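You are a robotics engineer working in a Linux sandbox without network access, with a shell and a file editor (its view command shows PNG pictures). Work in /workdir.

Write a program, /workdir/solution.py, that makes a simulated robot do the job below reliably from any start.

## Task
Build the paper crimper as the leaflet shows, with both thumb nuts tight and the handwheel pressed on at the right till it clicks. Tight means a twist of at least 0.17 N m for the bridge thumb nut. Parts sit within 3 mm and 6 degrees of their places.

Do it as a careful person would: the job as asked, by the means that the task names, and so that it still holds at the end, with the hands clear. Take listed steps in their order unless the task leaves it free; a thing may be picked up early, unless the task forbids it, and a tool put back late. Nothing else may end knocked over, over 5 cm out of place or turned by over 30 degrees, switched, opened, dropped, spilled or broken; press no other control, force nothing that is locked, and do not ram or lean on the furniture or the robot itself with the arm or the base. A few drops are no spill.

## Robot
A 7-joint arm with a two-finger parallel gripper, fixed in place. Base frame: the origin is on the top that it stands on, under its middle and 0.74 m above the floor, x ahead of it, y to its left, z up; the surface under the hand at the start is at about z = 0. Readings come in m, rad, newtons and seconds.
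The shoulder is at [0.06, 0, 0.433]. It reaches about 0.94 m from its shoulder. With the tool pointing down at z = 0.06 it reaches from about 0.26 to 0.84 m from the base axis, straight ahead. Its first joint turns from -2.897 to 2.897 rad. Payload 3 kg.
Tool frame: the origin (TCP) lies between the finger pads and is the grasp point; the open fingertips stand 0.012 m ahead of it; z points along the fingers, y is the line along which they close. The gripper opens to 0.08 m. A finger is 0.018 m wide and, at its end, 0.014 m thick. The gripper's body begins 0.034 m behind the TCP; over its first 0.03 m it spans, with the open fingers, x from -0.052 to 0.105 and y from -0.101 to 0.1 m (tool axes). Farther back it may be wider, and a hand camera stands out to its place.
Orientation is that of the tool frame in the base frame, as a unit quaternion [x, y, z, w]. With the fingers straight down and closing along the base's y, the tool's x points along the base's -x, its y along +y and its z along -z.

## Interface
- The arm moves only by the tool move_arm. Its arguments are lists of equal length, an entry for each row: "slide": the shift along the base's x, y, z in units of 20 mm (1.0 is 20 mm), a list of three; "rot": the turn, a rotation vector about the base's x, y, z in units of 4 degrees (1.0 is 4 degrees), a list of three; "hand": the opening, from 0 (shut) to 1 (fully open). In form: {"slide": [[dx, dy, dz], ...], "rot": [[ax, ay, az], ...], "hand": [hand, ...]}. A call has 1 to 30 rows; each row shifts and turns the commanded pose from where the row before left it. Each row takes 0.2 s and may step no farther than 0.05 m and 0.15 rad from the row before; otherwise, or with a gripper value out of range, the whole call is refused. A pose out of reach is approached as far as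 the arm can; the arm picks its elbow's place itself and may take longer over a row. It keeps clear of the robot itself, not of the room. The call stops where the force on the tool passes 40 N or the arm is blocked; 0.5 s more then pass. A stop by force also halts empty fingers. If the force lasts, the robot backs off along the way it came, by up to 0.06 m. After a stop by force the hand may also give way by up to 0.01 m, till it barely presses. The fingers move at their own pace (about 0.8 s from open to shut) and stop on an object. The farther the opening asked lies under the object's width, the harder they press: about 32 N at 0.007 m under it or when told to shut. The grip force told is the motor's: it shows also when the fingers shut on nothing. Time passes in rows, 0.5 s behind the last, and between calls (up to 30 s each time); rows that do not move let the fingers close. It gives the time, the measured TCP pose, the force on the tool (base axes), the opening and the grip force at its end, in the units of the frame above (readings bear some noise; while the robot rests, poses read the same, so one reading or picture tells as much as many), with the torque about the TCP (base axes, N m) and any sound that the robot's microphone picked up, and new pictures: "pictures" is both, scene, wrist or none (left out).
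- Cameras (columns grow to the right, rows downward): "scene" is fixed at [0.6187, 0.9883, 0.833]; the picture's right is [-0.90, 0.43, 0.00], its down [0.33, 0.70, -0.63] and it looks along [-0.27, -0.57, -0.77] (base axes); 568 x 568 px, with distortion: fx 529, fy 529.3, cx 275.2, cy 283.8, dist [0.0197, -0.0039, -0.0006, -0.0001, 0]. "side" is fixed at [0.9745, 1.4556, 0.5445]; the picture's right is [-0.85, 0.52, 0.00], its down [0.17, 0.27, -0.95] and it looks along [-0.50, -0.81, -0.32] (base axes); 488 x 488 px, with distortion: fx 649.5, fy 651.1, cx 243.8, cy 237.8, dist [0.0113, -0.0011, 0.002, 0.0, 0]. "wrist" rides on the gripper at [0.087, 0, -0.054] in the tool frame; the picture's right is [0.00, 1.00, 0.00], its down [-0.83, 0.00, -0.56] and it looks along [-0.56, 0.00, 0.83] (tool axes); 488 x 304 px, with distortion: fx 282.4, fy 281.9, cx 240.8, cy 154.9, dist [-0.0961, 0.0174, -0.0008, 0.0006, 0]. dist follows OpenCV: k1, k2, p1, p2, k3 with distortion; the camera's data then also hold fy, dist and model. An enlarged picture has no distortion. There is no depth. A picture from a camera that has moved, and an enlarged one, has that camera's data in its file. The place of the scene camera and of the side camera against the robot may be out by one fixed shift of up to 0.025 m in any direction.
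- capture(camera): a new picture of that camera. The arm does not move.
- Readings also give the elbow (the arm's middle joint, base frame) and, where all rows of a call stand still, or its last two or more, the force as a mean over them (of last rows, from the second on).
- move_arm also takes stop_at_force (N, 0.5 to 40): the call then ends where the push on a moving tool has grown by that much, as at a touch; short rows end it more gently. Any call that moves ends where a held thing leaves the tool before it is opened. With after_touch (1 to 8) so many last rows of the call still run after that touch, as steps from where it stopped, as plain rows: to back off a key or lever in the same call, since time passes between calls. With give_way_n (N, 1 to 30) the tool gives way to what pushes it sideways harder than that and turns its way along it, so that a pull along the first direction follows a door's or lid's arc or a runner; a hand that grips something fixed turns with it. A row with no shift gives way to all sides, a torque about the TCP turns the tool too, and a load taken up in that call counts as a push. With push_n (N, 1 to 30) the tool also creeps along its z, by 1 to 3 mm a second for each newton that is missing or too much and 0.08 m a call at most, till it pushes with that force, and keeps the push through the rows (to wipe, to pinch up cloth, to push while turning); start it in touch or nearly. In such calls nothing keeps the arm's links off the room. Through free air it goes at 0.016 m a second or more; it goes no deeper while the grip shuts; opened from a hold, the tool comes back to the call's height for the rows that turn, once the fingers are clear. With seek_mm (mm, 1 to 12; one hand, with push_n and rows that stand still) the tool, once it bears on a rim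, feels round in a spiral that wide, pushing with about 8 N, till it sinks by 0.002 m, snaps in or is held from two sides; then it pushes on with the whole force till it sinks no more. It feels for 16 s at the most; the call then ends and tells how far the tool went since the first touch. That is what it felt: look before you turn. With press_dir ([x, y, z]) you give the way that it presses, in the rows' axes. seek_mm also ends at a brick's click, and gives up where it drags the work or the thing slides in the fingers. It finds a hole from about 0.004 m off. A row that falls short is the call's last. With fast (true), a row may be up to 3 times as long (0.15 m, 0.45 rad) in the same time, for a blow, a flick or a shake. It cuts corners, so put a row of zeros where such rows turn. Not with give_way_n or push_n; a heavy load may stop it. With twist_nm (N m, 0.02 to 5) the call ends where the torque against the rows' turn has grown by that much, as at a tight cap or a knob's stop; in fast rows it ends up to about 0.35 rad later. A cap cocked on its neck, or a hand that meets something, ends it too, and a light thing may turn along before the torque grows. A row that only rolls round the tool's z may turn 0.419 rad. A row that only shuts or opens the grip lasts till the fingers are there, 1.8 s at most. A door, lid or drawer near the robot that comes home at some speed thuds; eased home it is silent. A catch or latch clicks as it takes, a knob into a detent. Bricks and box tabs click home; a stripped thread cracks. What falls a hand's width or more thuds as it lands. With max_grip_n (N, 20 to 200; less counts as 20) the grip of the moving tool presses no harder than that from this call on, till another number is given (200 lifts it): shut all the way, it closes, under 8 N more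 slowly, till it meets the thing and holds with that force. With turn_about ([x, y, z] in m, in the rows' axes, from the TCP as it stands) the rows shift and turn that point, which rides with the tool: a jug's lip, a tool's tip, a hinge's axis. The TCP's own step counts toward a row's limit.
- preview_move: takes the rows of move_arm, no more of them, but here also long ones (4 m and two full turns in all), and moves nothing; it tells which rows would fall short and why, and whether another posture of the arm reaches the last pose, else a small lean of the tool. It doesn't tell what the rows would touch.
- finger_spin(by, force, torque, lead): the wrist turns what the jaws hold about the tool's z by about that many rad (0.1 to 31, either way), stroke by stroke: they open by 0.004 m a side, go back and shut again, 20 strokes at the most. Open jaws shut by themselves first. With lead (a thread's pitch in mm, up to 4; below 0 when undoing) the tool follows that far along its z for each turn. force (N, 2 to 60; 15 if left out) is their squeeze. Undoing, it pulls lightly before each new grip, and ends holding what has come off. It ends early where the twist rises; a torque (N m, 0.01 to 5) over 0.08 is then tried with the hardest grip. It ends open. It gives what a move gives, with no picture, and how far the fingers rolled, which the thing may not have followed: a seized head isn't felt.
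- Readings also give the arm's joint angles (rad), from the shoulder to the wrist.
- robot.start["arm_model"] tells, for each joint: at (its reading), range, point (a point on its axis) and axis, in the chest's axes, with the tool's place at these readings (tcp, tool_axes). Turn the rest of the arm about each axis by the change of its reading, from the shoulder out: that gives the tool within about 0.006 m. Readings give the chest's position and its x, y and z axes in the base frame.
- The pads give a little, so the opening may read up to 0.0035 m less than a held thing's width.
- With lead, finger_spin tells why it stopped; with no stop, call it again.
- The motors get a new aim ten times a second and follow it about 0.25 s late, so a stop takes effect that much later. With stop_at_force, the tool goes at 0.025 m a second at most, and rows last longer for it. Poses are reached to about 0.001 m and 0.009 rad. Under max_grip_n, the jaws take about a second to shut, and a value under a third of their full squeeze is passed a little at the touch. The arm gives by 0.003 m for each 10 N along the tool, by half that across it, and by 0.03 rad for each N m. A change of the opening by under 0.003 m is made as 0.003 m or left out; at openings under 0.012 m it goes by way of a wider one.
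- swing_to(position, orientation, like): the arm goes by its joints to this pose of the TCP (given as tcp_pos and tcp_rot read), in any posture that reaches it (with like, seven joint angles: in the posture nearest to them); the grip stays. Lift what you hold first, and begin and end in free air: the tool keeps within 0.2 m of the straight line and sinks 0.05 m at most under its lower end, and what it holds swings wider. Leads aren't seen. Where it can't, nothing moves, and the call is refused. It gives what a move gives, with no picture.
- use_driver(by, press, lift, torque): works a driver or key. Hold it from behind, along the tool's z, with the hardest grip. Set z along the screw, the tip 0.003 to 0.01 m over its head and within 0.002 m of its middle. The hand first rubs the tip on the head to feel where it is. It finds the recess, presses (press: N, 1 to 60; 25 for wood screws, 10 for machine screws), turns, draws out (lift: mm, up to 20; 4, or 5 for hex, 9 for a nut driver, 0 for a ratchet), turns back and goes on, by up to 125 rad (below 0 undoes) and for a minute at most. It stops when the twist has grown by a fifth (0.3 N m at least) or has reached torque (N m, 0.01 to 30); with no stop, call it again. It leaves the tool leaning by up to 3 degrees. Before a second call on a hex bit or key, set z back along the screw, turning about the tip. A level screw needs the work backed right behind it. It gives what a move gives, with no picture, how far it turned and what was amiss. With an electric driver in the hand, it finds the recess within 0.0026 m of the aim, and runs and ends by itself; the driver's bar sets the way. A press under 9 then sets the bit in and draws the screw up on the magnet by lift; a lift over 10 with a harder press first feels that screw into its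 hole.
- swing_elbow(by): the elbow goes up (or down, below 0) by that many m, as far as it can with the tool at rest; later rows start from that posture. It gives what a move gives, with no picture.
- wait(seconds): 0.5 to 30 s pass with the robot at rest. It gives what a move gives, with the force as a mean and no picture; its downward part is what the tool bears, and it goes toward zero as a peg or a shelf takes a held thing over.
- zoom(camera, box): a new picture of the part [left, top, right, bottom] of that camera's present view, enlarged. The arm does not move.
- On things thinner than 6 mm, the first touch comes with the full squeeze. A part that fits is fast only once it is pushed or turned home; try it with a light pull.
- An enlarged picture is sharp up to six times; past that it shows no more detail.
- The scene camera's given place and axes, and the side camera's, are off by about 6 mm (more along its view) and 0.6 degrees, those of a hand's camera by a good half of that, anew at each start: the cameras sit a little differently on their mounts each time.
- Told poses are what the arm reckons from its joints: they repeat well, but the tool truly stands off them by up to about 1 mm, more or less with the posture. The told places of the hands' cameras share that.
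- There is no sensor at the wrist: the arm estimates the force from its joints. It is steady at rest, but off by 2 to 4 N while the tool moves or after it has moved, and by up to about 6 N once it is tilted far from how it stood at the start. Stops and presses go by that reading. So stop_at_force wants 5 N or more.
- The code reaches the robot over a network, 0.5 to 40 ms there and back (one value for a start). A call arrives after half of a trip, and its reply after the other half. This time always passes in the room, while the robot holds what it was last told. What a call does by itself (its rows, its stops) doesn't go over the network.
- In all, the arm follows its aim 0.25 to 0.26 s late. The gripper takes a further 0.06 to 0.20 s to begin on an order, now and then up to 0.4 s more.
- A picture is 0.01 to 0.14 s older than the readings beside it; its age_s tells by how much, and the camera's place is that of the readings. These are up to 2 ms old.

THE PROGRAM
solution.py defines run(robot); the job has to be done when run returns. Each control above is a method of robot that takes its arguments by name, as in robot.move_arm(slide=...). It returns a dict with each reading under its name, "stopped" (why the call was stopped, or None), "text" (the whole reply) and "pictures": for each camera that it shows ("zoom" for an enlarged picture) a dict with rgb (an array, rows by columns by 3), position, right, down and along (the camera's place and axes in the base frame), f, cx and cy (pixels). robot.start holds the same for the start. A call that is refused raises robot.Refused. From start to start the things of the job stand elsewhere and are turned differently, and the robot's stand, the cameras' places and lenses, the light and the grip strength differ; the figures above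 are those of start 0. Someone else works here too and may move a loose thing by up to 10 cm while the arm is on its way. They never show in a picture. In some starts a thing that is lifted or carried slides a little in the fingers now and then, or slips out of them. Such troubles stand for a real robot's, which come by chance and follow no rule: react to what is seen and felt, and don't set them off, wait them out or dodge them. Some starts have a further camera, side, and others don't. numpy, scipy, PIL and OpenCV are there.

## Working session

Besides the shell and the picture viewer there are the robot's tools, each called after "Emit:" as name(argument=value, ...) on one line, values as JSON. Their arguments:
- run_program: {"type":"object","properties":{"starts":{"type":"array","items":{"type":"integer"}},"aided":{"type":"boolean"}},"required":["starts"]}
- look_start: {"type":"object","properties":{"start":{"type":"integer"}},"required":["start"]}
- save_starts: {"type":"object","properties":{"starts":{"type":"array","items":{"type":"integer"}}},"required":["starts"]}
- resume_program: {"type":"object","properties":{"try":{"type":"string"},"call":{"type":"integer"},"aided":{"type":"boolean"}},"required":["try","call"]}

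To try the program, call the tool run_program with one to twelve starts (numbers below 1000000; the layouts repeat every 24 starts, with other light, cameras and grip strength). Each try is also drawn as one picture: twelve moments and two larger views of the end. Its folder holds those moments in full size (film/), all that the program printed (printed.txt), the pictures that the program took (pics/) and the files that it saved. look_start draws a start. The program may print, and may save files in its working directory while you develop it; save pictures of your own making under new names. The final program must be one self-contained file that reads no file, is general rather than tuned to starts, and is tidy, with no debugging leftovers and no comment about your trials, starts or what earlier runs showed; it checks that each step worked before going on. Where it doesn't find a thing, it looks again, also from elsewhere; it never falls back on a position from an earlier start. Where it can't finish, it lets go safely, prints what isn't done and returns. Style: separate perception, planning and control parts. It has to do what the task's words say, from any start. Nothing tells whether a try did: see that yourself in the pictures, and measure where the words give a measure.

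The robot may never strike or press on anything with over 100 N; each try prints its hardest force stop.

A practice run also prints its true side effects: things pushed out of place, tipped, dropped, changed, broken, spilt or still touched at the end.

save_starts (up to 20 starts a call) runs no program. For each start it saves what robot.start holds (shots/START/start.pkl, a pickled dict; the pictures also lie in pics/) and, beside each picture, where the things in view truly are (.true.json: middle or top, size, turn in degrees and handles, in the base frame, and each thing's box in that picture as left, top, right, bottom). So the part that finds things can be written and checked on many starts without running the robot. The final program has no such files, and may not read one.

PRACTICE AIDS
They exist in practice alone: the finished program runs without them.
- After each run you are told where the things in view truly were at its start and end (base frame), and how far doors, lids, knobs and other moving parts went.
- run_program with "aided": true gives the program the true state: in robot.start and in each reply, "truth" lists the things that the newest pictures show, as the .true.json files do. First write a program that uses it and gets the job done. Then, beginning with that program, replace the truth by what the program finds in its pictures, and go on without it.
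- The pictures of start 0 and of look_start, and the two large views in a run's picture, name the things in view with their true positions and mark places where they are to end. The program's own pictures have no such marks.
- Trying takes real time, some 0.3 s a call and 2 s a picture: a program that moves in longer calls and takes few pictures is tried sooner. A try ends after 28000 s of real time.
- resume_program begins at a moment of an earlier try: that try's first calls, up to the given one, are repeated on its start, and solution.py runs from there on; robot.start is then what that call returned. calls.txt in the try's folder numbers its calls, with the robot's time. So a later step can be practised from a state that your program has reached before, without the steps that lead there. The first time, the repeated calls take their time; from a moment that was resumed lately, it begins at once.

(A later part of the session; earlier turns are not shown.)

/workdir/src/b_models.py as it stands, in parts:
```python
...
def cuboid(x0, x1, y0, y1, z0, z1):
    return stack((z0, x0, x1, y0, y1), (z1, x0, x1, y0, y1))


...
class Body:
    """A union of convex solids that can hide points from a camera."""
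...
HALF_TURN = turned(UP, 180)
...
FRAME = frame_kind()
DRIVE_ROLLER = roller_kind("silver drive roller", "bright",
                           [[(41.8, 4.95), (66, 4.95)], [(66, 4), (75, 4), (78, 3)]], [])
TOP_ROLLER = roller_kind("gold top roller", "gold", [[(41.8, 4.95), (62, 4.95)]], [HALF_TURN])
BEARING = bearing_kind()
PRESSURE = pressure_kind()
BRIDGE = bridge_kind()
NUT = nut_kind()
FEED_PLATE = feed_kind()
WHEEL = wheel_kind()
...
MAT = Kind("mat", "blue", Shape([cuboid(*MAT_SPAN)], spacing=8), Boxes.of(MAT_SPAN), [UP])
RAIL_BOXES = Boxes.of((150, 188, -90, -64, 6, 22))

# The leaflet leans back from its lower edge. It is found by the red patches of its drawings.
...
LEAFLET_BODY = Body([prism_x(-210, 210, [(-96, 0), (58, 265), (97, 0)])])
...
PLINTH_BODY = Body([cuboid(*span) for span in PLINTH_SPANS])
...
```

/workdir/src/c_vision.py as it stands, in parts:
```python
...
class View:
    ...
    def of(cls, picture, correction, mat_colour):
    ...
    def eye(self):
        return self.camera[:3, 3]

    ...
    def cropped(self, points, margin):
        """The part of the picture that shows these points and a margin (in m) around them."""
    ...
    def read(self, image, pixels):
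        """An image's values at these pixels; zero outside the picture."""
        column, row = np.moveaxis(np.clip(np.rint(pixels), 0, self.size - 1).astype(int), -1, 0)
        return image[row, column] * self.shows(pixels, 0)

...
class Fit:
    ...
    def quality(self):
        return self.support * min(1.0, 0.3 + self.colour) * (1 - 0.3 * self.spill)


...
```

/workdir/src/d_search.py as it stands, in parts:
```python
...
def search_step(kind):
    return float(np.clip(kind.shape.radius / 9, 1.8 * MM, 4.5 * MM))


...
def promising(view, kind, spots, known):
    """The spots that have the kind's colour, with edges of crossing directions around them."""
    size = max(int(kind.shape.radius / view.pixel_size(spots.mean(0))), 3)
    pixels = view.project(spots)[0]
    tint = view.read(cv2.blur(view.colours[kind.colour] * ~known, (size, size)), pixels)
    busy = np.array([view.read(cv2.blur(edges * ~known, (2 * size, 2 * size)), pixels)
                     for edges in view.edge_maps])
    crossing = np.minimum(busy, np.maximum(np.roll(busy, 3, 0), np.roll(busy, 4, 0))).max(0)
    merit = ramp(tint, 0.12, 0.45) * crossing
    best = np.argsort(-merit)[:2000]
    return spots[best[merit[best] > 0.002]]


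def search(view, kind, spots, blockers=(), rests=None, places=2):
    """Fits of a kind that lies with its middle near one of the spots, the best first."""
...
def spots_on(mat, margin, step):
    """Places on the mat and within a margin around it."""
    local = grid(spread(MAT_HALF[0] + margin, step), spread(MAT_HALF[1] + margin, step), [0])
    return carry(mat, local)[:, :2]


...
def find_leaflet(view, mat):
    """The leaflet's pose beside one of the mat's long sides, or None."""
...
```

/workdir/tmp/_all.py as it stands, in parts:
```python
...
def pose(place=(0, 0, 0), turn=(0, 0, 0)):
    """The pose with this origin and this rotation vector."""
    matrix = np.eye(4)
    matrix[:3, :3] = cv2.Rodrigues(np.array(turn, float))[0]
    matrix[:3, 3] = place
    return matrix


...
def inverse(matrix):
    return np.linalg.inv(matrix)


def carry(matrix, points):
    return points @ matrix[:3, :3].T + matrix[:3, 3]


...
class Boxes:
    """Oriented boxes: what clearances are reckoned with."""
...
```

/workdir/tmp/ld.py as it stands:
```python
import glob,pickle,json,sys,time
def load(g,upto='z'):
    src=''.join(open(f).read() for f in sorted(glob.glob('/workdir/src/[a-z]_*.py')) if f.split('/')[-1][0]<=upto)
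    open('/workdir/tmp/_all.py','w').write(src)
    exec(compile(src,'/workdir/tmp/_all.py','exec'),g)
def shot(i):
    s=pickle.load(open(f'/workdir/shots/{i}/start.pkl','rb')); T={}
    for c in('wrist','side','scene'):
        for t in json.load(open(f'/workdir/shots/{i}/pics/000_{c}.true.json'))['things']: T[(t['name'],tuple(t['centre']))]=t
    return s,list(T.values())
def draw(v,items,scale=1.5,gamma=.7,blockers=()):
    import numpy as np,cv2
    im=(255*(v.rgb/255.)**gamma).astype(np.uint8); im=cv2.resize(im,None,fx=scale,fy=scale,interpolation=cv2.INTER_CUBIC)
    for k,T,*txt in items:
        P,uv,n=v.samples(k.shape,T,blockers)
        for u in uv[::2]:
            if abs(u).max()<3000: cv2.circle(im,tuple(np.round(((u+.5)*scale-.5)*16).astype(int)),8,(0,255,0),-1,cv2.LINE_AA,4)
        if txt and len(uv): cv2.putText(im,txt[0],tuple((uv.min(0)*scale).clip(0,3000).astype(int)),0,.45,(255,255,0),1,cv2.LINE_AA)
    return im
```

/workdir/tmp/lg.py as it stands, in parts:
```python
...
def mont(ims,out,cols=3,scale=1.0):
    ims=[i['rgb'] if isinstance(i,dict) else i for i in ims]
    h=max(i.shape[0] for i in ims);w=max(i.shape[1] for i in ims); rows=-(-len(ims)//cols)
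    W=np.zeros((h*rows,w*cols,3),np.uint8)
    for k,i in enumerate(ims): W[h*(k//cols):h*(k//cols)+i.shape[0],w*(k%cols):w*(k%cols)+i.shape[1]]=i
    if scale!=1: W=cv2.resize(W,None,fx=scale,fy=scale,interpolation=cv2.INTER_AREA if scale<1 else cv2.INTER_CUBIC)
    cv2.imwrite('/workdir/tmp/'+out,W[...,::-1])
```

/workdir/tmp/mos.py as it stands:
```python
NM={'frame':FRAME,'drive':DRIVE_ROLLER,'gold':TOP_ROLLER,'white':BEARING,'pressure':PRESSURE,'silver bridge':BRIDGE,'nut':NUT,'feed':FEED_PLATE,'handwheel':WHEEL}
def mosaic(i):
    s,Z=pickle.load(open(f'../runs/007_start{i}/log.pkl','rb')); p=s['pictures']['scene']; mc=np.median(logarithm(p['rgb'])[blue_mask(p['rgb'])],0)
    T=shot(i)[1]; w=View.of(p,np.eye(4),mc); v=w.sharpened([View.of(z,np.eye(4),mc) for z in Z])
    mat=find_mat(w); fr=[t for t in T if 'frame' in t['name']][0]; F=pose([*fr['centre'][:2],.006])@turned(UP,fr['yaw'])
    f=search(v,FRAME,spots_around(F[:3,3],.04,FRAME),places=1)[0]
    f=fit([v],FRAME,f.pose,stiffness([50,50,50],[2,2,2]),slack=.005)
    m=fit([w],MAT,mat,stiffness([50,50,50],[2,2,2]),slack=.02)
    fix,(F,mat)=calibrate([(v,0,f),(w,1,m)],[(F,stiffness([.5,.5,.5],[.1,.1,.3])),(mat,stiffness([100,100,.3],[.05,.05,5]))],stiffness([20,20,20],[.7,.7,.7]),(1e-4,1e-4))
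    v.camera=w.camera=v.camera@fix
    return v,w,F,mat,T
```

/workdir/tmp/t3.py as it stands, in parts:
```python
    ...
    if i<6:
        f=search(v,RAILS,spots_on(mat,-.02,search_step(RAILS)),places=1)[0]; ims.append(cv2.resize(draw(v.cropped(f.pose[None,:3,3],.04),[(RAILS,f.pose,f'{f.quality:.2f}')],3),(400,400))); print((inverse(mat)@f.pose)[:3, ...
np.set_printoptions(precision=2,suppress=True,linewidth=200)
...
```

```bash
cd /workdir/src
python - <<'E'
p='/workdir/src/c_vision.py'; s=open(p).read()
s=s.replace('''        return self.support * min(1.0, 0.3 + self.colour) * (1 - 0.3 * self.spill)''','''        contrast = max(self.colour - self.spill, 0) ** 2
        return (self.support + 0.4 * contrast * (1 - self.support)) * min(1.0, 0.2 + self.colour)''')
open(p,'w').write(s)
p='/workdir/src/d_search.py'; s=open(p).read()
s=s.replace("[:2000]","[:7000]").replace("> 0.002]]","> 0.001]]")
open(p,'w').write(s)
p='/workdir/src/b_models.py'; s=open(p).read()
s=s.replace("RAIL_BOXES = Boxes.of((150, 188, -90, -64, 6, 22))\n","""RAIL_SPANS = [(150, 188, y - 2.5, y + 2.5, 6, 22) for y in (-88, -66)]
RAIL_BOXES = Boxes.of(*RAIL_SPANS)
RAIL_BODY = Body([cuboid(*span) for span in RAIL_SPANS])
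""")
open(p,'w').write(s)
E
cd ../tmp; cat > t2.py <<'E'
from ld import *; load(globals()); from lg import mont
ims=[]; exec(open('mos.py').read())
for i in map(int,sys.argv[1:]):
    v,w,F,mat,T=mosaic(i); lf=find_leaflet(w,mat)
    if (inverse(mat)@lf)[1,3]<0: mat=mat@HALF_TURN
    B=[(FRAME.shape,F),(LEAFLET_BODY,lf),(PLINTH_BODY,np.eye(4)),(RAIL_BODY,mat)]; o=str(i)
    for k,n in[(BRIDGE,1),(DRIVE_ROLLER,1),(TOP_ROLLER,1),(FEED_PLATE,1),(WHEEL,1),(NUT,2),(BEARING,2),(PRESSURE,2)]:
        t0=time.time(); fs=search(v,k,spots_on(mat,.1,search_step(k)),B,places=n+2)
        o+=f' | {k.name.split()[-2 if k in(BEARING,PRESSURE,DRIVE_ROLLER,TOP_ROLLER) else -1][:4]} t{time.time()-t0:.0f}'
        for j,f in enumerate(fs[:n+1]):
            c=carry(f.pose,k.shape.middle); tt=[t for t in T for key,kk in NM.items() if key in t['name'] and kk is k]
            e=min([np.linalg.norm(c-t['centre']) for t in tt],default=0)*1e3; odd=abs(f.pose[2,2])<.97 and k not in(DRIVE_ROLLER,TOP_ROLLER,WHEEL)
            o+=f' {f.quality:.2f}'+(f'[{e:.0f}'+(f' up{np.round(f.pose[2,:3],1)}' if odd else '')+']' if j<n else '')
            if (j<n and (e>10 or odd or f.quality<.6)) or (j==n and f.quality>.55):
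                im=cv2.resize(draw(v.cropped(c[None],k.shape.radius+.02),[(k,f.pose)],3),(250,250)); cv2.putText(im,f'{i} {f.support:.2f} {f.colour:.2f} {f.spill:.2f} {f.seen:.2f}',(3,15),0,.5,(255,255,0)); ims.append(im)
            if j<n and f.quality>.5: B.append((k.shape,f.pose))
    print(o)
mont(ims,'a.png',6)
E
python t2.py 0 1 2 3 4 5 6 7 8 9 10 11
```

```text
0 | brid t3 0.87[4] 0.53 | driv t3 0.57[2] 0.37 | top t1 0.74[8] 0.25 | plat t2 0.89[2] 0.58 | hand t2 0.75[2] 0.34 | nut t2 0.82[1] 0.80[1] 0.70 | bear t6 0.93[1] 0.91[1] 0.44 | pres t3 0.96[2 up[ 0.2 -0.2  1. ]] 0.82[7] 0.51
1 | brid t3 0.98[3] 0.30 | driv t3 0.81[3] 0.26 | top t1 0.78[5] 0.35 | plat t2 0.72[5] 0.40 | hand t2 0.77[2] 0.41 | nut t1 0.86[3] 0.79[2] 0.64 | bear t6 0.90[3] 0.82[3] 0.55 | pres t3 0.96[3] 0.92[2] 0.80
2 | brid t3 0.98[3] 0.30 | driv t4 0.44[14] 0.41 | top t1 0.73[4] 0.44 | plat t2 0.74[2] 0.36 | hand t2 0.72[9] 0.47 | nut t2 0.71[2] 0.70[2] 0.68 | bear t6 0.90[1] 0.83[1] 0.48 | pres t3 0.83[1] 0.80[2] 0.42
3 | brid t3 0.82[8] 0.65 | driv t3 0.77[15] 0.34 | top t1 0.83[5] 0.28 | plat t1 0.80[1] 0.33 | hand t1 0.77[8] 0.48 | nut t2 0.74[1] 0.66[2] 0.56 | bear t6 0.86[0] 0.80[1] 0.52 | pres t3 0.94[1] 0.87[0] 0.45
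4 | brid t3 0.98[3] 0.59 | driv t3 0.82[3] 0.54 | top t1 0.68[1] 0.18 | plat t2 0.64[3] 0.52 | hand t2 0.75[3] 0.41 | nut t2 0.81[2] 0.77[6 up[ 1.   0.  -0.1]] 0.77 | bear t6 0.87[1] 0.72[2] 0.63 | pres t4 0.88[1] 0.83[2] 0.57
5 | brid t3 0.97[3] 0.56 | driv t3 0.84[3] 0.26 | top t1 0.74[9] 0.31 | plat t2 0.61[3 up[-0.   0.4  0.9]] 0.36 | hand t2 0.73[2] 0.36 | nut t2 0.78[2] 0.75[6] 0.62 | bear t6 0.93[1] 0.83[2] 0.47 | pres t4 0.94[3] 0.91[2] 0.49
6 | brid t3 0.88[5] 0.57 | driv t4 0.58[4] 0.36 | top t1 0.74[6] 0.29 | plat t2 0.67[7] 0.53 | hand t2 0.76[2] 0.25 | nut t2 0.81[2] 0.78[2] 0.71 | bear t6 0.94[2] 0.92[2] 0.33 | pres t4 1.00[3] 0.86[2] 0.53
7 | brid t3 0.99[3] 0.45 | driv t4 0.84[3] 0.32 | top t1 0.52[6] 0.41 | plat t2 0.82[3] 0.52 | hand t2 0.72[3] 0.40 | nut t2 0.76[3] 0.69[4] 0.59 | bear t6 0.91[2] 0.85[1] 0.46 | pres t4 0.98[3] 0.87[1] 0.45
8 | brid t4 0.89[3] 0.46 | driv t4 0.81[3] 0.23 | top t1 0.61[2] 0.39 | plat t2 0.91[1] 0.25 | hand t2 0.75[3] 0.48 | nut t2 0.80[3] 0.75[2] 0.74 | bear t7 0.93[2] 0.82[8] 0.42 | pres t4 0.95[2] 0.88[3] 0.52
9 | brid t4 0.87[3] 0.42 | driv t4 0.81[5] 0.28 | top t1 0.72[6] 0.32 | plat t2 0.85[2] 0.27 | hand t2 0.72[3] 0.28 | nut t2 0.82[1] 0.75[2] 0.71 | bear t6 0.93[1] 0.84[1] 0.36 | pres t4 0.89[2] 0.77[2] 0.52
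10 | brid t4 0.91[6] 0.36 | driv t4 0.85[4] 0.35 | top t1 0.67[2] 0.32 | plat t2 0.82[2] 0.54 | hand t2 0.77[2] 0.37 | nut t2 0.88[3] 0.79[1] 0.75 | bear t6 0.99[2] 0.81[2] 0.54 | pres t4 0.83[2] 0.78[12 up[-0.2  1.  -0. ]] 0.73
11 | brid t3 0.99[4] 0.56 | driv t3 0.51[16] 0.47 | top t1 0.62[1] 0.20 | plat t2 0.74[3] 0.42 | hand t2 0.81[1] 0.46 | nut t2 0.88[1] 0.78[2] 0.67 | bear t6 0.91[1] 0.87[2] 0.37 | pres t3 0.96[2] 0.86[3] 0.61
```

View /workdir/tmp/a.png

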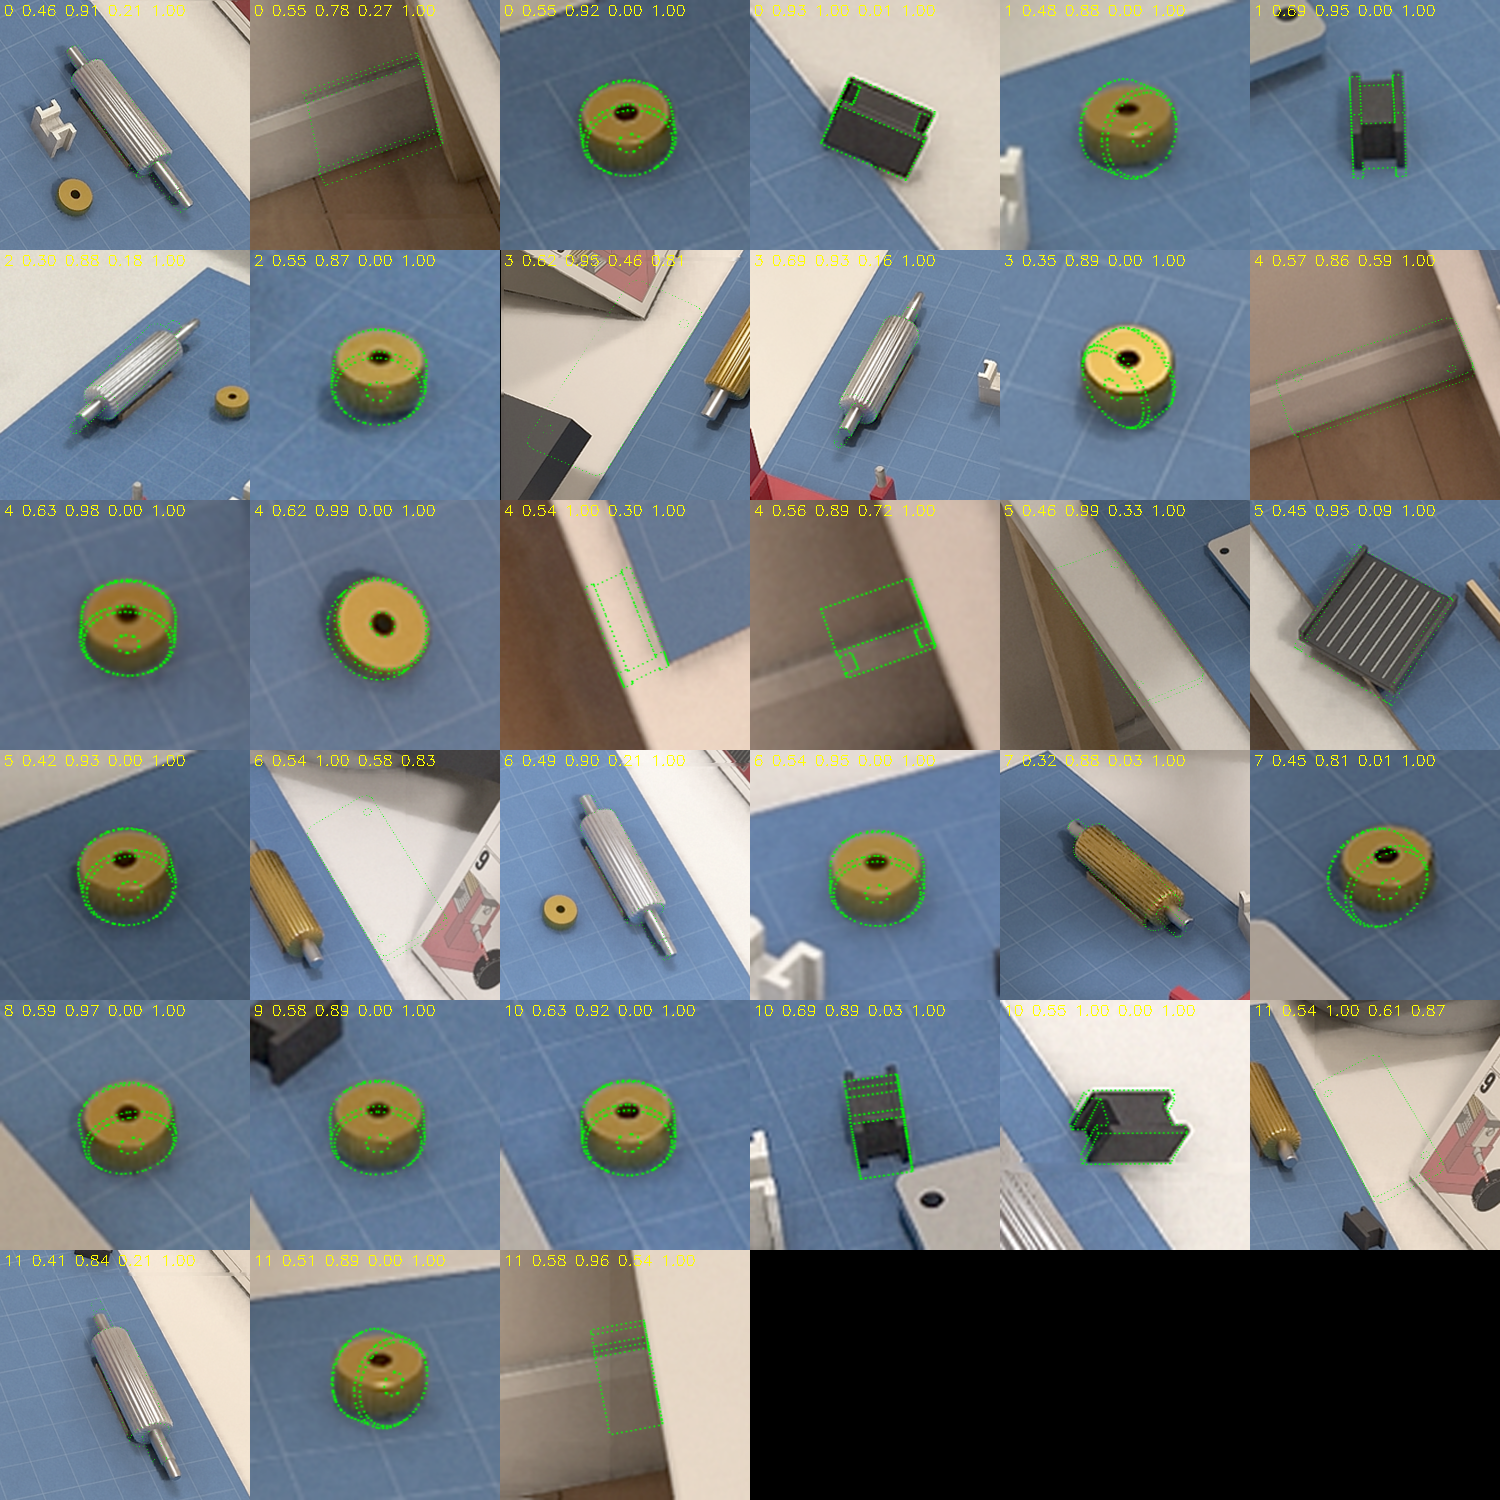

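```bash
cd /workdir; ls; wc -l src/*; cat src/a_geometry.py
```

```text
dev
pics
runs
shots
solution.py
src
start0
tmp
  166 src/a_geometry.py
  311 src/b_models.py
  271 src/c_vision.py
  192 src/d_search.py
  940 total
"""Builds the paper crimper as its leaflet shows.

The program has six parts: geometry, models of the things, perception (model edges fitted to
pictures), planning (reach, clearance, grips and routes), control of the arm, and the job itself.
Poses are 4 x 4 matrices in metres; the models are written in millimetres.
"""
import itertools
from dataclasses import dataclass, field
from functools import cached_property

import cv2
import numpy as np
from scipy.linalg import block_diag
from scipy.spatial import ConvexHull
from scipy.spatial.transform import Rotation

# ================================================================================================
# Geometry
# ================================================================================================

MM = 1e-3
AXIS_X, AXIS_Y, UP = np.eye(3)
SIDES = (1, -1)


def unit(vectors):
    return vectors / np.maximum(np.linalg.norm(vectors, axis=-1, keepdims=True), 1e-12)


def pose(place=(0, 0, 0), turn=(0, 0, 0)):
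    """The pose with this origin and this rotation vector."""
    matrix = np.eye(4)
    matrix[:3, :3] = cv2.Rodrigues(np.array(turn, float))[0]
    matrix[:3, 3] = place
    return matrix


def at_mm(x=0, y=0, z=0):
    return pose(np.array([x, y, z]) * MM)


def turned(axis, degrees):
    return pose(turn=np.asarray(axis) * np.radians(degrees))


def from_axes(place, x, y, z):
    matrix = pose(place)
    left, _, right = np.linalg.svd(np.column_stack([x, y, z]))
    matrix[:3, :3] = left @ right
    return matrix


def inverse(matrix):
    return np.linalg.inv(matrix)


def carry(matrix, points):
    return points @ matrix[:3, :3].T + matrix[:3, 3]


def shifted(matrix, shift):
    return pose(shift) @ matrix


def difference(start, end):
    """Shift and rotation vector, in the outer axes, from one pose (or many) to another."""
    rotation = end[..., :3, :3] @ np.swapaxes(start[..., :3, :3], -1, -2)
    shift = end[..., :3, 3] - start[..., :3, 3]
    return np.concatenate([shift, Rotation.from_matrix(rotation).as_rotvec()], axis=-1)


def nudged(matrix, change):
    """The pose after a shift and a turn about its own origin, as difference gives them."""
    result = pose(turn=change[3:]) @ matrix
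    result[:3, 3] = matrix[:3, 3] + change[:3]
    return result


def apart(first, second):
    """Distance in m and angle in degrees between two poses."""
    change = difference(first, second)
    return np.linalg.norm(change[:3]), np.degrees(np.linalg.norm(change[3:]))


def between(start, end, step, turn_step=0.12):
    """Poses along the straight way, without its start, no farther apart than the steps."""
    change = difference(start, end)
    count = max(np.linalg.norm(change[:3]) / step, np.linalg.norm(change[3:]) / turn_step, 1)
    count = int(np.ceil(count - 1e-6))
    return [nudged(start, change * k / count) for k in range(1, count + 1)]


def heading(vector):
    return np.degrees(np.arctan2(vector[1], vector[0]))


def grid(*ranges):
    return np.stack(np.meshgrid(*ranges, indexing="ij"), axis=-1).reshape(-1, len(ranges))


def spread(half, step):
    """Values from -half to half, a step apart, with zero among them."""
    count = int(half / step + 1e-6)
    return np.arange(-count, count + 1) * step


def ramp(values, low, high):
    return np.clip((values - low) / (high - low), 0, 1)


@dataclass
class Boxes:
    """Oriented boxes: what clearances are reckoned with."""
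    poses: np.ndarray
    halves: np.ndarray

    @staticmethod
    def of(*spans):
        """Boxes from (x0, x1, y0, y1, z0, z1) in mm."""
        spans = np.array(spans, float).reshape(-1, 3, 2) * MM
        return Boxes(np.array([pose(span.mean(1)) for span in spans]), np.ptp(spans, axis=2) / 2)

    def __add__(self, other):
        return Boxes(np.concatenate([self.poses, other.poses]),
                     np.concatenate([self.halves, other.halves]))

    def placed(self, matrix):
        return Boxes(matrix @ self.poses, self.halves)

    def grown(self, margin):
        return Boxes(self.poses, self.halves + margin)

    def lowest(self, carriers):
        """The height of the lowest corner, for each pose of what carries the boxes."""
        rows = (carriers[:, None] @ self.poses)[..., 2, :]
        return (rows[..., 3] - (np.abs(rows[..., :3]) * self.halves).sum(-1)).min(1)

    def gap(self, carriers, others, enough=0.05):
        """The clearance from other boxes, up to enough, for each pose of what carries these."""
        poses = carriers[:, None] @ self.poses
        local = np.einsum("kbi,oij->kboj", poses[..., :3, 3], others.poses[:, :3, :3])
        local -= np.einsum("oi,oij->oj", others.poses[:, :3, 3], others.poses[:, :3, :3])
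        rough = np.linalg.norm(np.maximum(np.abs(local) - others.halves, 0), axis=-1)
        rough -= np.linalg.norm(self.halves, axis=1)[:, None]
        carrier, mine, theirs = np.nonzero(rough < enough)
        relative = inverse(others.poses)[theirs] @ poses[carrier, mine]
        gaps = np.full(len(carriers), enough)
        np.minimum.at(gaps, carrier, separation(relative, others.halves[theirs], self.halves[mine]))
        return gaps


def separation(relative, first, second):
    """The widest gap between pairs of boxes along their fifteen separating axes."""
    rotation, offset = relative[:, :3, :3], relative[:, :3, 3]
    size = np.abs(rotation)
    faces = np.abs(offset) - first - np.einsum("nij,nj->ni", size, second)
    backs = (np.abs(np.einsum("ni,nij->nj", offset, rotation)) - second
             - np.einsum("ni,nij->nj", first, size))
    a, b = [1, 2, 0], [2, 0, 1]
    edges = (np.abs(offset[:, b, None] * rotation[:, a] - offset[:, a, None] * rotation[:, b])
             - first[:, a, None] * size[:, b] - first[:, b, None] * size[:, a]
             - second[:, None, a] * size[:, :, b] - second[:, None, b] * size[:, :, a])
    edges = np.where(size < 0.999, edges / np.sqrt(np.maximum(1 - size ** 2, 1e-6)), -1)
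    return np.column_stack([faces, backs, edges.reshape(-1, 9)]).max(1, initial=-1)
```

```bash
cd /workdir; cat src/b_models.py
```

```text
# ================================================================================================
# Models: the things as unions of convex solids, each given by its corners in mm
# ================================================================================================

def stack(*levels):
    """A solid through level rectangles (z, x0, x1, y0, y1)."""
    return np.array([(x, y, z) for z, x0, x1, y0, y1 in levels
                     for x in (x0, x1) for y in (y0, y1)], float)


def cuboid(x0, x1, y0, y1, z0, z1):
    return stack((z0, x0, x1, y0, y1), (z1, x0, x1, y0, y1))


def prism_x(x0, x1, outline):
    return np.array([(x, y, z) for x in (x0, x1) for y, z in outline], float)


def prism_y(y0, y1, outline):
    return np.array([(x, y, z) for y in (y0, y1) for x, z in outline], float)


def lathe(profile, at=(0, 0, 0), along_x=False, count=24):
    """A solid of revolution through (height, radius) pairs."""
    angles = np.arange(count) * 2 * np.pi / count
    circle = np.column_stack([np.cos(angles), np.sin(angles)]) * 2 / (1 + np.cos(np.pi / count))
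    corners = np.concatenate([np.column_stack([radius * circle, np.full(count, height)])
                              for height, radius in profile])
    return np.roll(corners, int(along_x), axis=1) + at


def rounded(half_x, half_y, radius, z):
    """A level rectangle with round corners."""
    angles = np.radians(np.arange(0, 91, 22.5))
    corner = np.column_stack([half_x - radius * (1 - np.cos(angles)),
                              half_y - radius * (1 - np.sin(angles)), np.full(len(angles), z)])
    return np.concatenate([corner * (sx, sy, 1) for sx in SIDES for sy in SIDES])


def cushion(half_x, half_y, z0, z1, radius):
    """A slab with all its edges rounded."""
    angles = np.radians(np.arange(0, 91, 22.5))
    insets = zip(radius * (1 - np.cos(angles)), radius * (1 - np.sin(angles)))
    return np.concatenate([rounded(half_x - inset, half_y - inset, radius - inset + 0.01, z)
                           for inset, drop in insets for z in (z0 + drop, z1 - drop)])


class Body:
    """A union of convex solids that can hide points from a camera."""

    def __init__(self, solids):
        self.hulls = [ConvexHull(solid * MM) for solid in solids]
        self.corners = np.concatenate([hull.points for hull in self.hulls])
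        self.faces = [hull.equations[np.unique(hull.equations.round(5) + 0.0, axis=0,
                                               return_index=True)[1]] for hull in self.hulls]
        self.planes = np.concatenate(self.faces)
        self.firsts = np.cumsum([0] + [len(faces) for faces in self.faces[:-1]])
        self.middle = (self.corners.min(0) + self.corners.max(0)) / 2
        self.radius = np.linalg.norm(self.corners - self.middle, axis=1).max()

    def hides(self, points, eye):
        heights = points @ self.planes[:, :3].T + self.planes[:, 3] + 2e-5
        slopes = unit(eye - points) @ self.planes[:, :3].T
        slopes[np.abs(slopes) < 1e-9] = 1e-9
        crossings = -heights / slopes
        enters = np.maximum.reduceat(np.where(slopes < 0, crossings, -9), self.firsts, axis=1)
        leaves = np.minimum.reduceat(np.where(slopes > 0, crossings, 9), self.firsts, axis=1)
        return ((leaves > enters) & (leaves > 2e-4)).any(1)

    def within(self, points):
        """For each point and each solid, whether the point lies inside."""
        return np.stack([(points @ faces[:, :3].T + faces[:, 3]).max(1) < 0
                         for faces in self.faces], axis=1)


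class Shape(Body):
    """A body with sample points on its edges and on marks (outlines drawn on its faces)."""

    def __init__(self, solids, marks=(), spacing=1.0):
        super().__init__(solids)
        edges = np.array([*self._creases(), *self._outlines(marks)])
        starts, spans = edges[:, :3], edges[:, 3:6] - edges[:, :3]
        lengths = np.linalg.norm(spans, axis=1) / (spacing * MM)
        sums = np.concatenate([[0], np.cumsum(lengths)])
        stations = np.arange(0.5, sums[-1])
        edge = np.searchsorted(sums, stations) - 1
        points = starts[edge] + spans[edge] * ((stations - sums[edge]) / lengths[edge])[:, None]
        tangents, owners = unit(spans[edge]), edges[edge, 13].astype(int)
        normals = edges[edge, 6:12].reshape(-1, 2, 3)
        keep = (owners < 0) | self._outer(points, tangents, normals[:, 0], owners)
        self.points, self.tangents, self.normals = points[keep], tangents[keep], normals[keep]
        self.smooth, self.drawn = edges[edge, 12][keep] > 0, owners[keep] < 0
        lattice = grid(*np.linspace(self.corners.min(0), self.corners.max(0), 12).T[:, 1:-1])
        inner = lattice[self.within(lattice).any(1)]
        self.filling = inner[np.linspace(0, len(inner) - 1, 37).astype(int)]

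    def _creases(self):
        for owner, hull in enumerate(self.hulls):
            normals = hull.equations[:, :3]
            for face, (corners, neighbours) in enumerate(zip(hull.simplices, hull.neighbors)):
                for opposite, other in enumerate(neighbours):
                    bend = normals[face] @ normals[other]
                    if other > face and bend < 0.99999:
                        start, end = hull.points[np.delete(corners, opposite)]
                        smooth = bend > 0.91 and len(hull.points) > 20
                        yield *start, *end, *normals[face], *normals[other], smooth, owner

    @staticmethod
    def _outlines(marks):
        for mark in marks:
            for start, end in zip(mark * MM, np.roll(mark, 1, axis=0) * MM):
                yield *start, *end, *UP, *UP, False, -1

    def _outer(self, points, tangents, normals, owners):
        """Which samples lie on an edge of the union, rather than on a seam between solids."""
        across = np.cross(tangents, normals)
        around = np.array([self.within(points + 1e-4 * (np.cos(a) * normals + np.sin(a) * across))
                           for a in (np.arange(16) + 0.5) * np.pi / 8])
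        filled = around.any(2).mean(0)
        own = around[:, np.arange(len(owners)), owners].mean(0)
        return (filled == own) | (filled < 0.45) | ((filled > 0.6) & (filled < 0.9))

    def visible(self, eye):
        """The samples that show as edges from this place."""
        facing = np.einsum("ni,nki->nk", eye - self.points, self.normals)
        showing = np.where(self.smooth, facing.prod(1) < 0, (facing > 0).any(1) | self.drawn)
        index = np.flatnonzero(showing)
        return index[~self.hides(self.points[index], eye)]


@dataclass(eq=False)
class Kind:
    """A sort of thing: how it looks, lies and is gripped."""
    name: str
    colour: str
    shape: Shape
    boxes: Boxes
    rests: list                                   # its own directions that can point up
    twins: list = field(default_factory=list)     # turns that leave it looking the same
    spindle: np.ndarray = None                    # its axis, where it is round
    stand: float = 0.0                            # the height of its stand on the mat
    widths: dict = field(default_factory=dict)    # mm across, by the axis that the jaws close along
    waist: tuple = (0, 0, 0)                      # mm, where it is best gripped

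    def depth(self, up):
        """How far it reaches below its origin with this direction of its own pointing up."""
        return -(self.shape.corners @ up).min()

    def alike(self, placing):
        return [placing] + [placing @ twin for twin in self.twins]

    def mismatch(self, first, second):
        """By how many m and degrees two poses of it differ, as far as that shows."""
        distance = np.linalg.norm(carry(first, self.shape.middle) - carry(second, self.shape.middle))
        turns = [first[:3, :3].T @ other[:3, :3] for other in self.alike(second)]
        cosine = max((np.trace(turn) - 1) / 2 if self.spindle is None
                     else self.spindle @ turn @ self.spindle for turn in turns)
        return distance, np.degrees(np.arccos(np.clip(cosine, -1, 1)))


ROLLER_Y = 17.5       # mm from the frame's middle to the line of the rollers
POST_X = 51.0
STUD_Y = 19.0
SOCKET_Y = -32.5
MAT_TOP = 6 * MM
MAT_HALF = np.array([0.38, 0.16])
HALF_TURN = turned(UP, 180)


def fork(x0, x1, half, floor, mouth, top, flare, y=0.0):
    """The two prongs beside a slot that takes a roller's shaft."""
    outline = [(5.3, floor), (half, floor), (half, top), (flare, top), (5.3, mouth)]
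    return [prism_x(x0, x1, [(y + side * d, z) for d, z in outline]) for side in SIDES]


def frame_kind():
    y, k = ROLLER_Y, SOCKET_Y
    solids = [cushion(75, 67.5, 2.4, 16.1, 3.8), cuboid(-20, 20, k - 13, k + 13, 16.1, 43.8)]
    spans = [(-75, 75, -67.5, 67.5, 0, 16.1), (-20, 20, k - 13, k + 13, 16, 59.6)]
    for s in SIDES:
        solids.append(cuboid(s * 43.1, s * 58.8, y - 25.9, y + 25.9, 16.1, 44.7))
        solids += fork(s * 43.1, s * 58.8, 25.9, 44.7, 52.6, 55.4, 7.7, y)
        spans.append((s * 43.1, s * 58.8, y - 26, y + 26, 16, 55.4))
        for t in SIDES:
            solids.append(stack(*[(z, s * (46.5 + dx), s * (55.4 - dx), y + t * inner, y + t * 25.9)
                                  for z, dx, inner in [(55.4, 0, 10.3), (97.9, 0, 10.3),
                                                       (100, 1.05, 12.2)]]))
            spans.append((s * 46.5, s * 55.5, y + t * 10.3, y + t * 26, 55, 100))
        solids.append(lathe([(100, 3), (114.4, 3), (116, 2)], (s * POST_X, y + s * STUD_Y, 0)))
        spans.append((s * 48, s * 54, y + s * 16, y + s * 22, 100, 116))
        solids.append(prism_y(k - 13, k + 13, [(s * x, z) for x, z in [
            (12.5, 43.8), (20, 43.8), (20, 59.6), (13.6, 59.6), (12.5, 58.2)]]))
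        solids.append(prism_x(-12.5, 12.5, [(k + s * d, z) for d, z in [
            (5.45, 43.8), (13, 43.8), (13, 59.6), (6.55, 59.6), (5.45, 58.2)]]))
    return Kind("frame", "red", Shape(solids, spacing=2.5), Boxes.of(*spans), [UP])


def roller_kind(name, colour, right_end, twins):
    """A fluted roller along x with the given profiles of shaft at its right end."""
    profiles = [[(-41.8, 14), (41.8, 14)], [(-62, 4.95), (-41.8, 4.95)], *right_end]
    shape = Shape([lathe(profile, along_x=True) for profile in profiles], spacing=1.2)
    boxes = Boxes.of((-42, 42, -14, 14, -14, 14), (-62, right_end[-1][-1][0], -5, 5, -5, 5))
    return Kind(name, colour, shape, boxes, [UP], twins, AXIS_X, 4 * MM, {1: 28})


def bearing_kind():
    solids = []
    for x0, x1, half in [(-4.95, 4.95, 9.95), (4.95, 8, 14), (-8, -4.95, 14)]:
        solids += [cuboid(x0, x1, -half, half, 0, 17.4), *fork(x0, x1, half, 17.4, 25.9, 28, 7.2)]
    return Kind("white bearing block", "bright", Shape(solids, spacing=0.8),
                Boxes.of((-8, 8, -14, 14, 0, 28)), [UP, AXIS_X, AXIS_Y, -UP], [HALF_TURN],
                widths={0: 16, 1: 28}, waist=(0, 0, 14))


def pressure_kind():
    solids = [cuboid(-5, 5, -9.9, 9.9, 0, 16)] + [cuboid(5 * s, 8 * s, -14, 14, 0, 16) for s in SIDES]
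    flips = [at_mm(z=16) @ turned(axis, 180) for axis in (AXIS_X, AXIS_Y)]
    return Kind("black pressure block", "black", Shape(solids, spacing=0.7),
                Boxes.of((-8, 8, -14, 14, 0, 16)), [UP, AXIS_X, AXIS_Y], [HALF_TURN, *flips],
                widths={0: 16, 1: 28}, waist=(0, 0, 8))


def bridge_kind():
    plate = np.concatenate([rounded(66, 27, 6.8, z) for z in (0, 7)])
    holes = [lathe([(z, 3)], (s * POST_X, s * STUD_Y, 0)) for s in SIDES for z in (0, 7)]
    return Kind("silver bridge", "bright", Shape([plate], holes, spacing=1.2),
                Boxes.of((-66, 66, -27, 27, 0, 7)), [UP, -UP], [HALF_TURN], stand=7.5 * MM,
                widths={1: 54}, waist=(0, 0, 3.5))


def nut_kind():
    body = lathe([(0, 11.5), (1.2, 12.4), (10.5, 12.4), (12, 11.5)])
    shape = Shape([body], [lathe([(z, 3.2)]) for z in (0, 12)], spacing=0.7)
    return Kind("thumb nut", "gold", shape, Boxes.of((-12, 12, -12, 12, 0, 12)), [UP, AXIS_X],
                [at_mm(z=12) @ turned(AXIS_X, 180)], UP, widths={1: 25}, waist=(0, 0, 6))


def feed_kind():
    solids = [cuboid(-28, 28, -30, 30, 15.5, 19.3), cuboid(-12, 12, -5, 5, 0, 15.5)]
    solids += [cuboid(25 * s, 28 * s, -30, 30, 19.3, 25) for s in SIDES]
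    boxes = Boxes.of((-28, 28, -30, 30, 15.5, 25), (-12, 12, -5, 5, 0, 15.5))
    tipped = unit(np.array([0, 15.5, 25]))
    return Kind("feed plate", "black", Shape(solids, spacing=1.2), boxes, [UP, tipped, -UP],
                [HALF_TURN], widths={0: 56}, waist=(0, 0, 20))


def wheel_kind():
    disc = lathe([(-4, 23), (-2, 24.7), (10, 24.7), (12, 23)], along_x=True)
    hub = lathe([(-12, 10), (-4, 10)], along_x=True)
    shape = Shape([disc, hub], [lathe([(-12, 4.2)], along_x=True)])
    boxes = Boxes.of((-4, 12, -25, 25, -25, 25), (-12, -4, -10, 10, -10, 10))
    return Kind("handwheel", "black", shape, boxes, [UP, -AXIS_X, AXIS_X], [], AXIS_X, 3 * MM,
                {1: 50}, (4, 0, 0))


FRAME = frame_kind()
DRIVE_ROLLER = roller_kind("silver drive roller", "bright",
                           [[(41.8, 4.95), (66, 4.95)], [(66, 4), (75, 4), (78, 3)]], [])
TOP_ROLLER = roller_kind("gold top roller", "gold", [[(41.8, 4.95), (62, 4.95)]], [HALF_TURN])
BEARING = bearing_kind()
PRESSURE = pressure_kind()
BRIDGE = bridge_kind()
NUT = nut_kind()
FEED_PLATE = feed_kind()
WHEEL = wheel_kind()

# The mat, with the leaflet on its +y side, and the wooden rails that are fixed on it.
MAT_SPAN = (-380, 380, -160, 160, 0, 6)
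MAT = Kind("mat", "blue", Shape([cuboid(*MAT_SPAN)], spacing=8), Boxes.of(MAT_SPAN), [UP])
RAIL_SPANS = [(150, 188, y - 2.5, y + 2.5, 6, 22) for y in (-88, -66)]
RAIL_BOXES = Boxes.of(*RAIL_SPANS)
RAIL_BODY = Body([cuboid(*span) for span in RAIL_SPANS])

# The leaflet leans back from its lower edge. It is found by the red patches of its drawings.
LEAFLET_FACE = at_mm(0, -95, 2) @ turned(AXIS_X, 60)
LEAFLET_PATCHES = MM * np.array([
    (-150, 207), (-46, 203), (55, 201), (156, 201), (-148, 112), (-47, 111), (54, 111),
    (150, 104), (-186, 22), (-19, 30), (96, 25), (148, 25)])
LEAFLET_BOXES = (Boxes.of((-210, 210, 0, 305, -60, 0)).placed(LEAFLET_FACE)
                 + Boxes.of((-210, 210, 55, 97, 0, 265)))
LEAFLET_BODY = Body([prism_x(-210, 210, [(-96, 0), (58, 265), (97, 0)])])

# The robot's own plinth and column, in the base frame.
PLINTH_SPANS = [(-150, 150, -125, 215, 68, 102), (-100, 125, -75, 75, 0, 330)]
PLINTH_BOXES = Boxes.of(*PLINTH_SPANS)
PLINTH_BODY = Body([cuboid(*span) for span in PLINTH_SPANS])

# The hand, in the tool frame. A finger is given as it stands with the jaws shut.
FULL_OPENING = 0.08
FINGERTIP = 12 * MM
PAD_HALF = 9 * MM
FINGER_BODY = Body([stack((11, -9.5, 9.5, 0.1, 14.5), (-8, -10, 10, 0.1, 16),
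                          (-24, -12, 12, 0.1, 27), (-36, -12, 12, 0.1, 27))])
FINGER_BOXES = Boxes.of((-9, 9, 0, 14, -8, 12), (-10, 10, 0, 21, -18, -8),
                        (-10.5, 10.5, 0, 26, -34, -18))
PALM_BOXES = (Boxes.of((-22, 22, -102, 102, -52, -34), (-27, 27, -102, 102, -78, -52),
                       (-32, 32, -102, 102, -105, -78), (-52, -20, -17, 17, -88, -48),
                       (-44, 44, -48, 96, -210, -105))
              + Boxes.of((-28, 28, -6, 6, -6, 6)).placed(at_mm(56, 0, -83.5) @ turned(AXIS_Y, -25.6))
              + Boxes.of((-14, 14, -14, 14, -14, 14)).placed(at_mm(94, 0, -66) @ turned(AXIS_Y, -34)))


def finger_poses(opening):
    return [side @ pose((0, opening / 2, 0)) for side in (np.eye(4), HALF_TURN)]


def finger_boxes(opening):
    first, second = finger_poses(opening)
    return FINGER_BOXES.placed(first) + FINGER_BOXES.placed(second)
```

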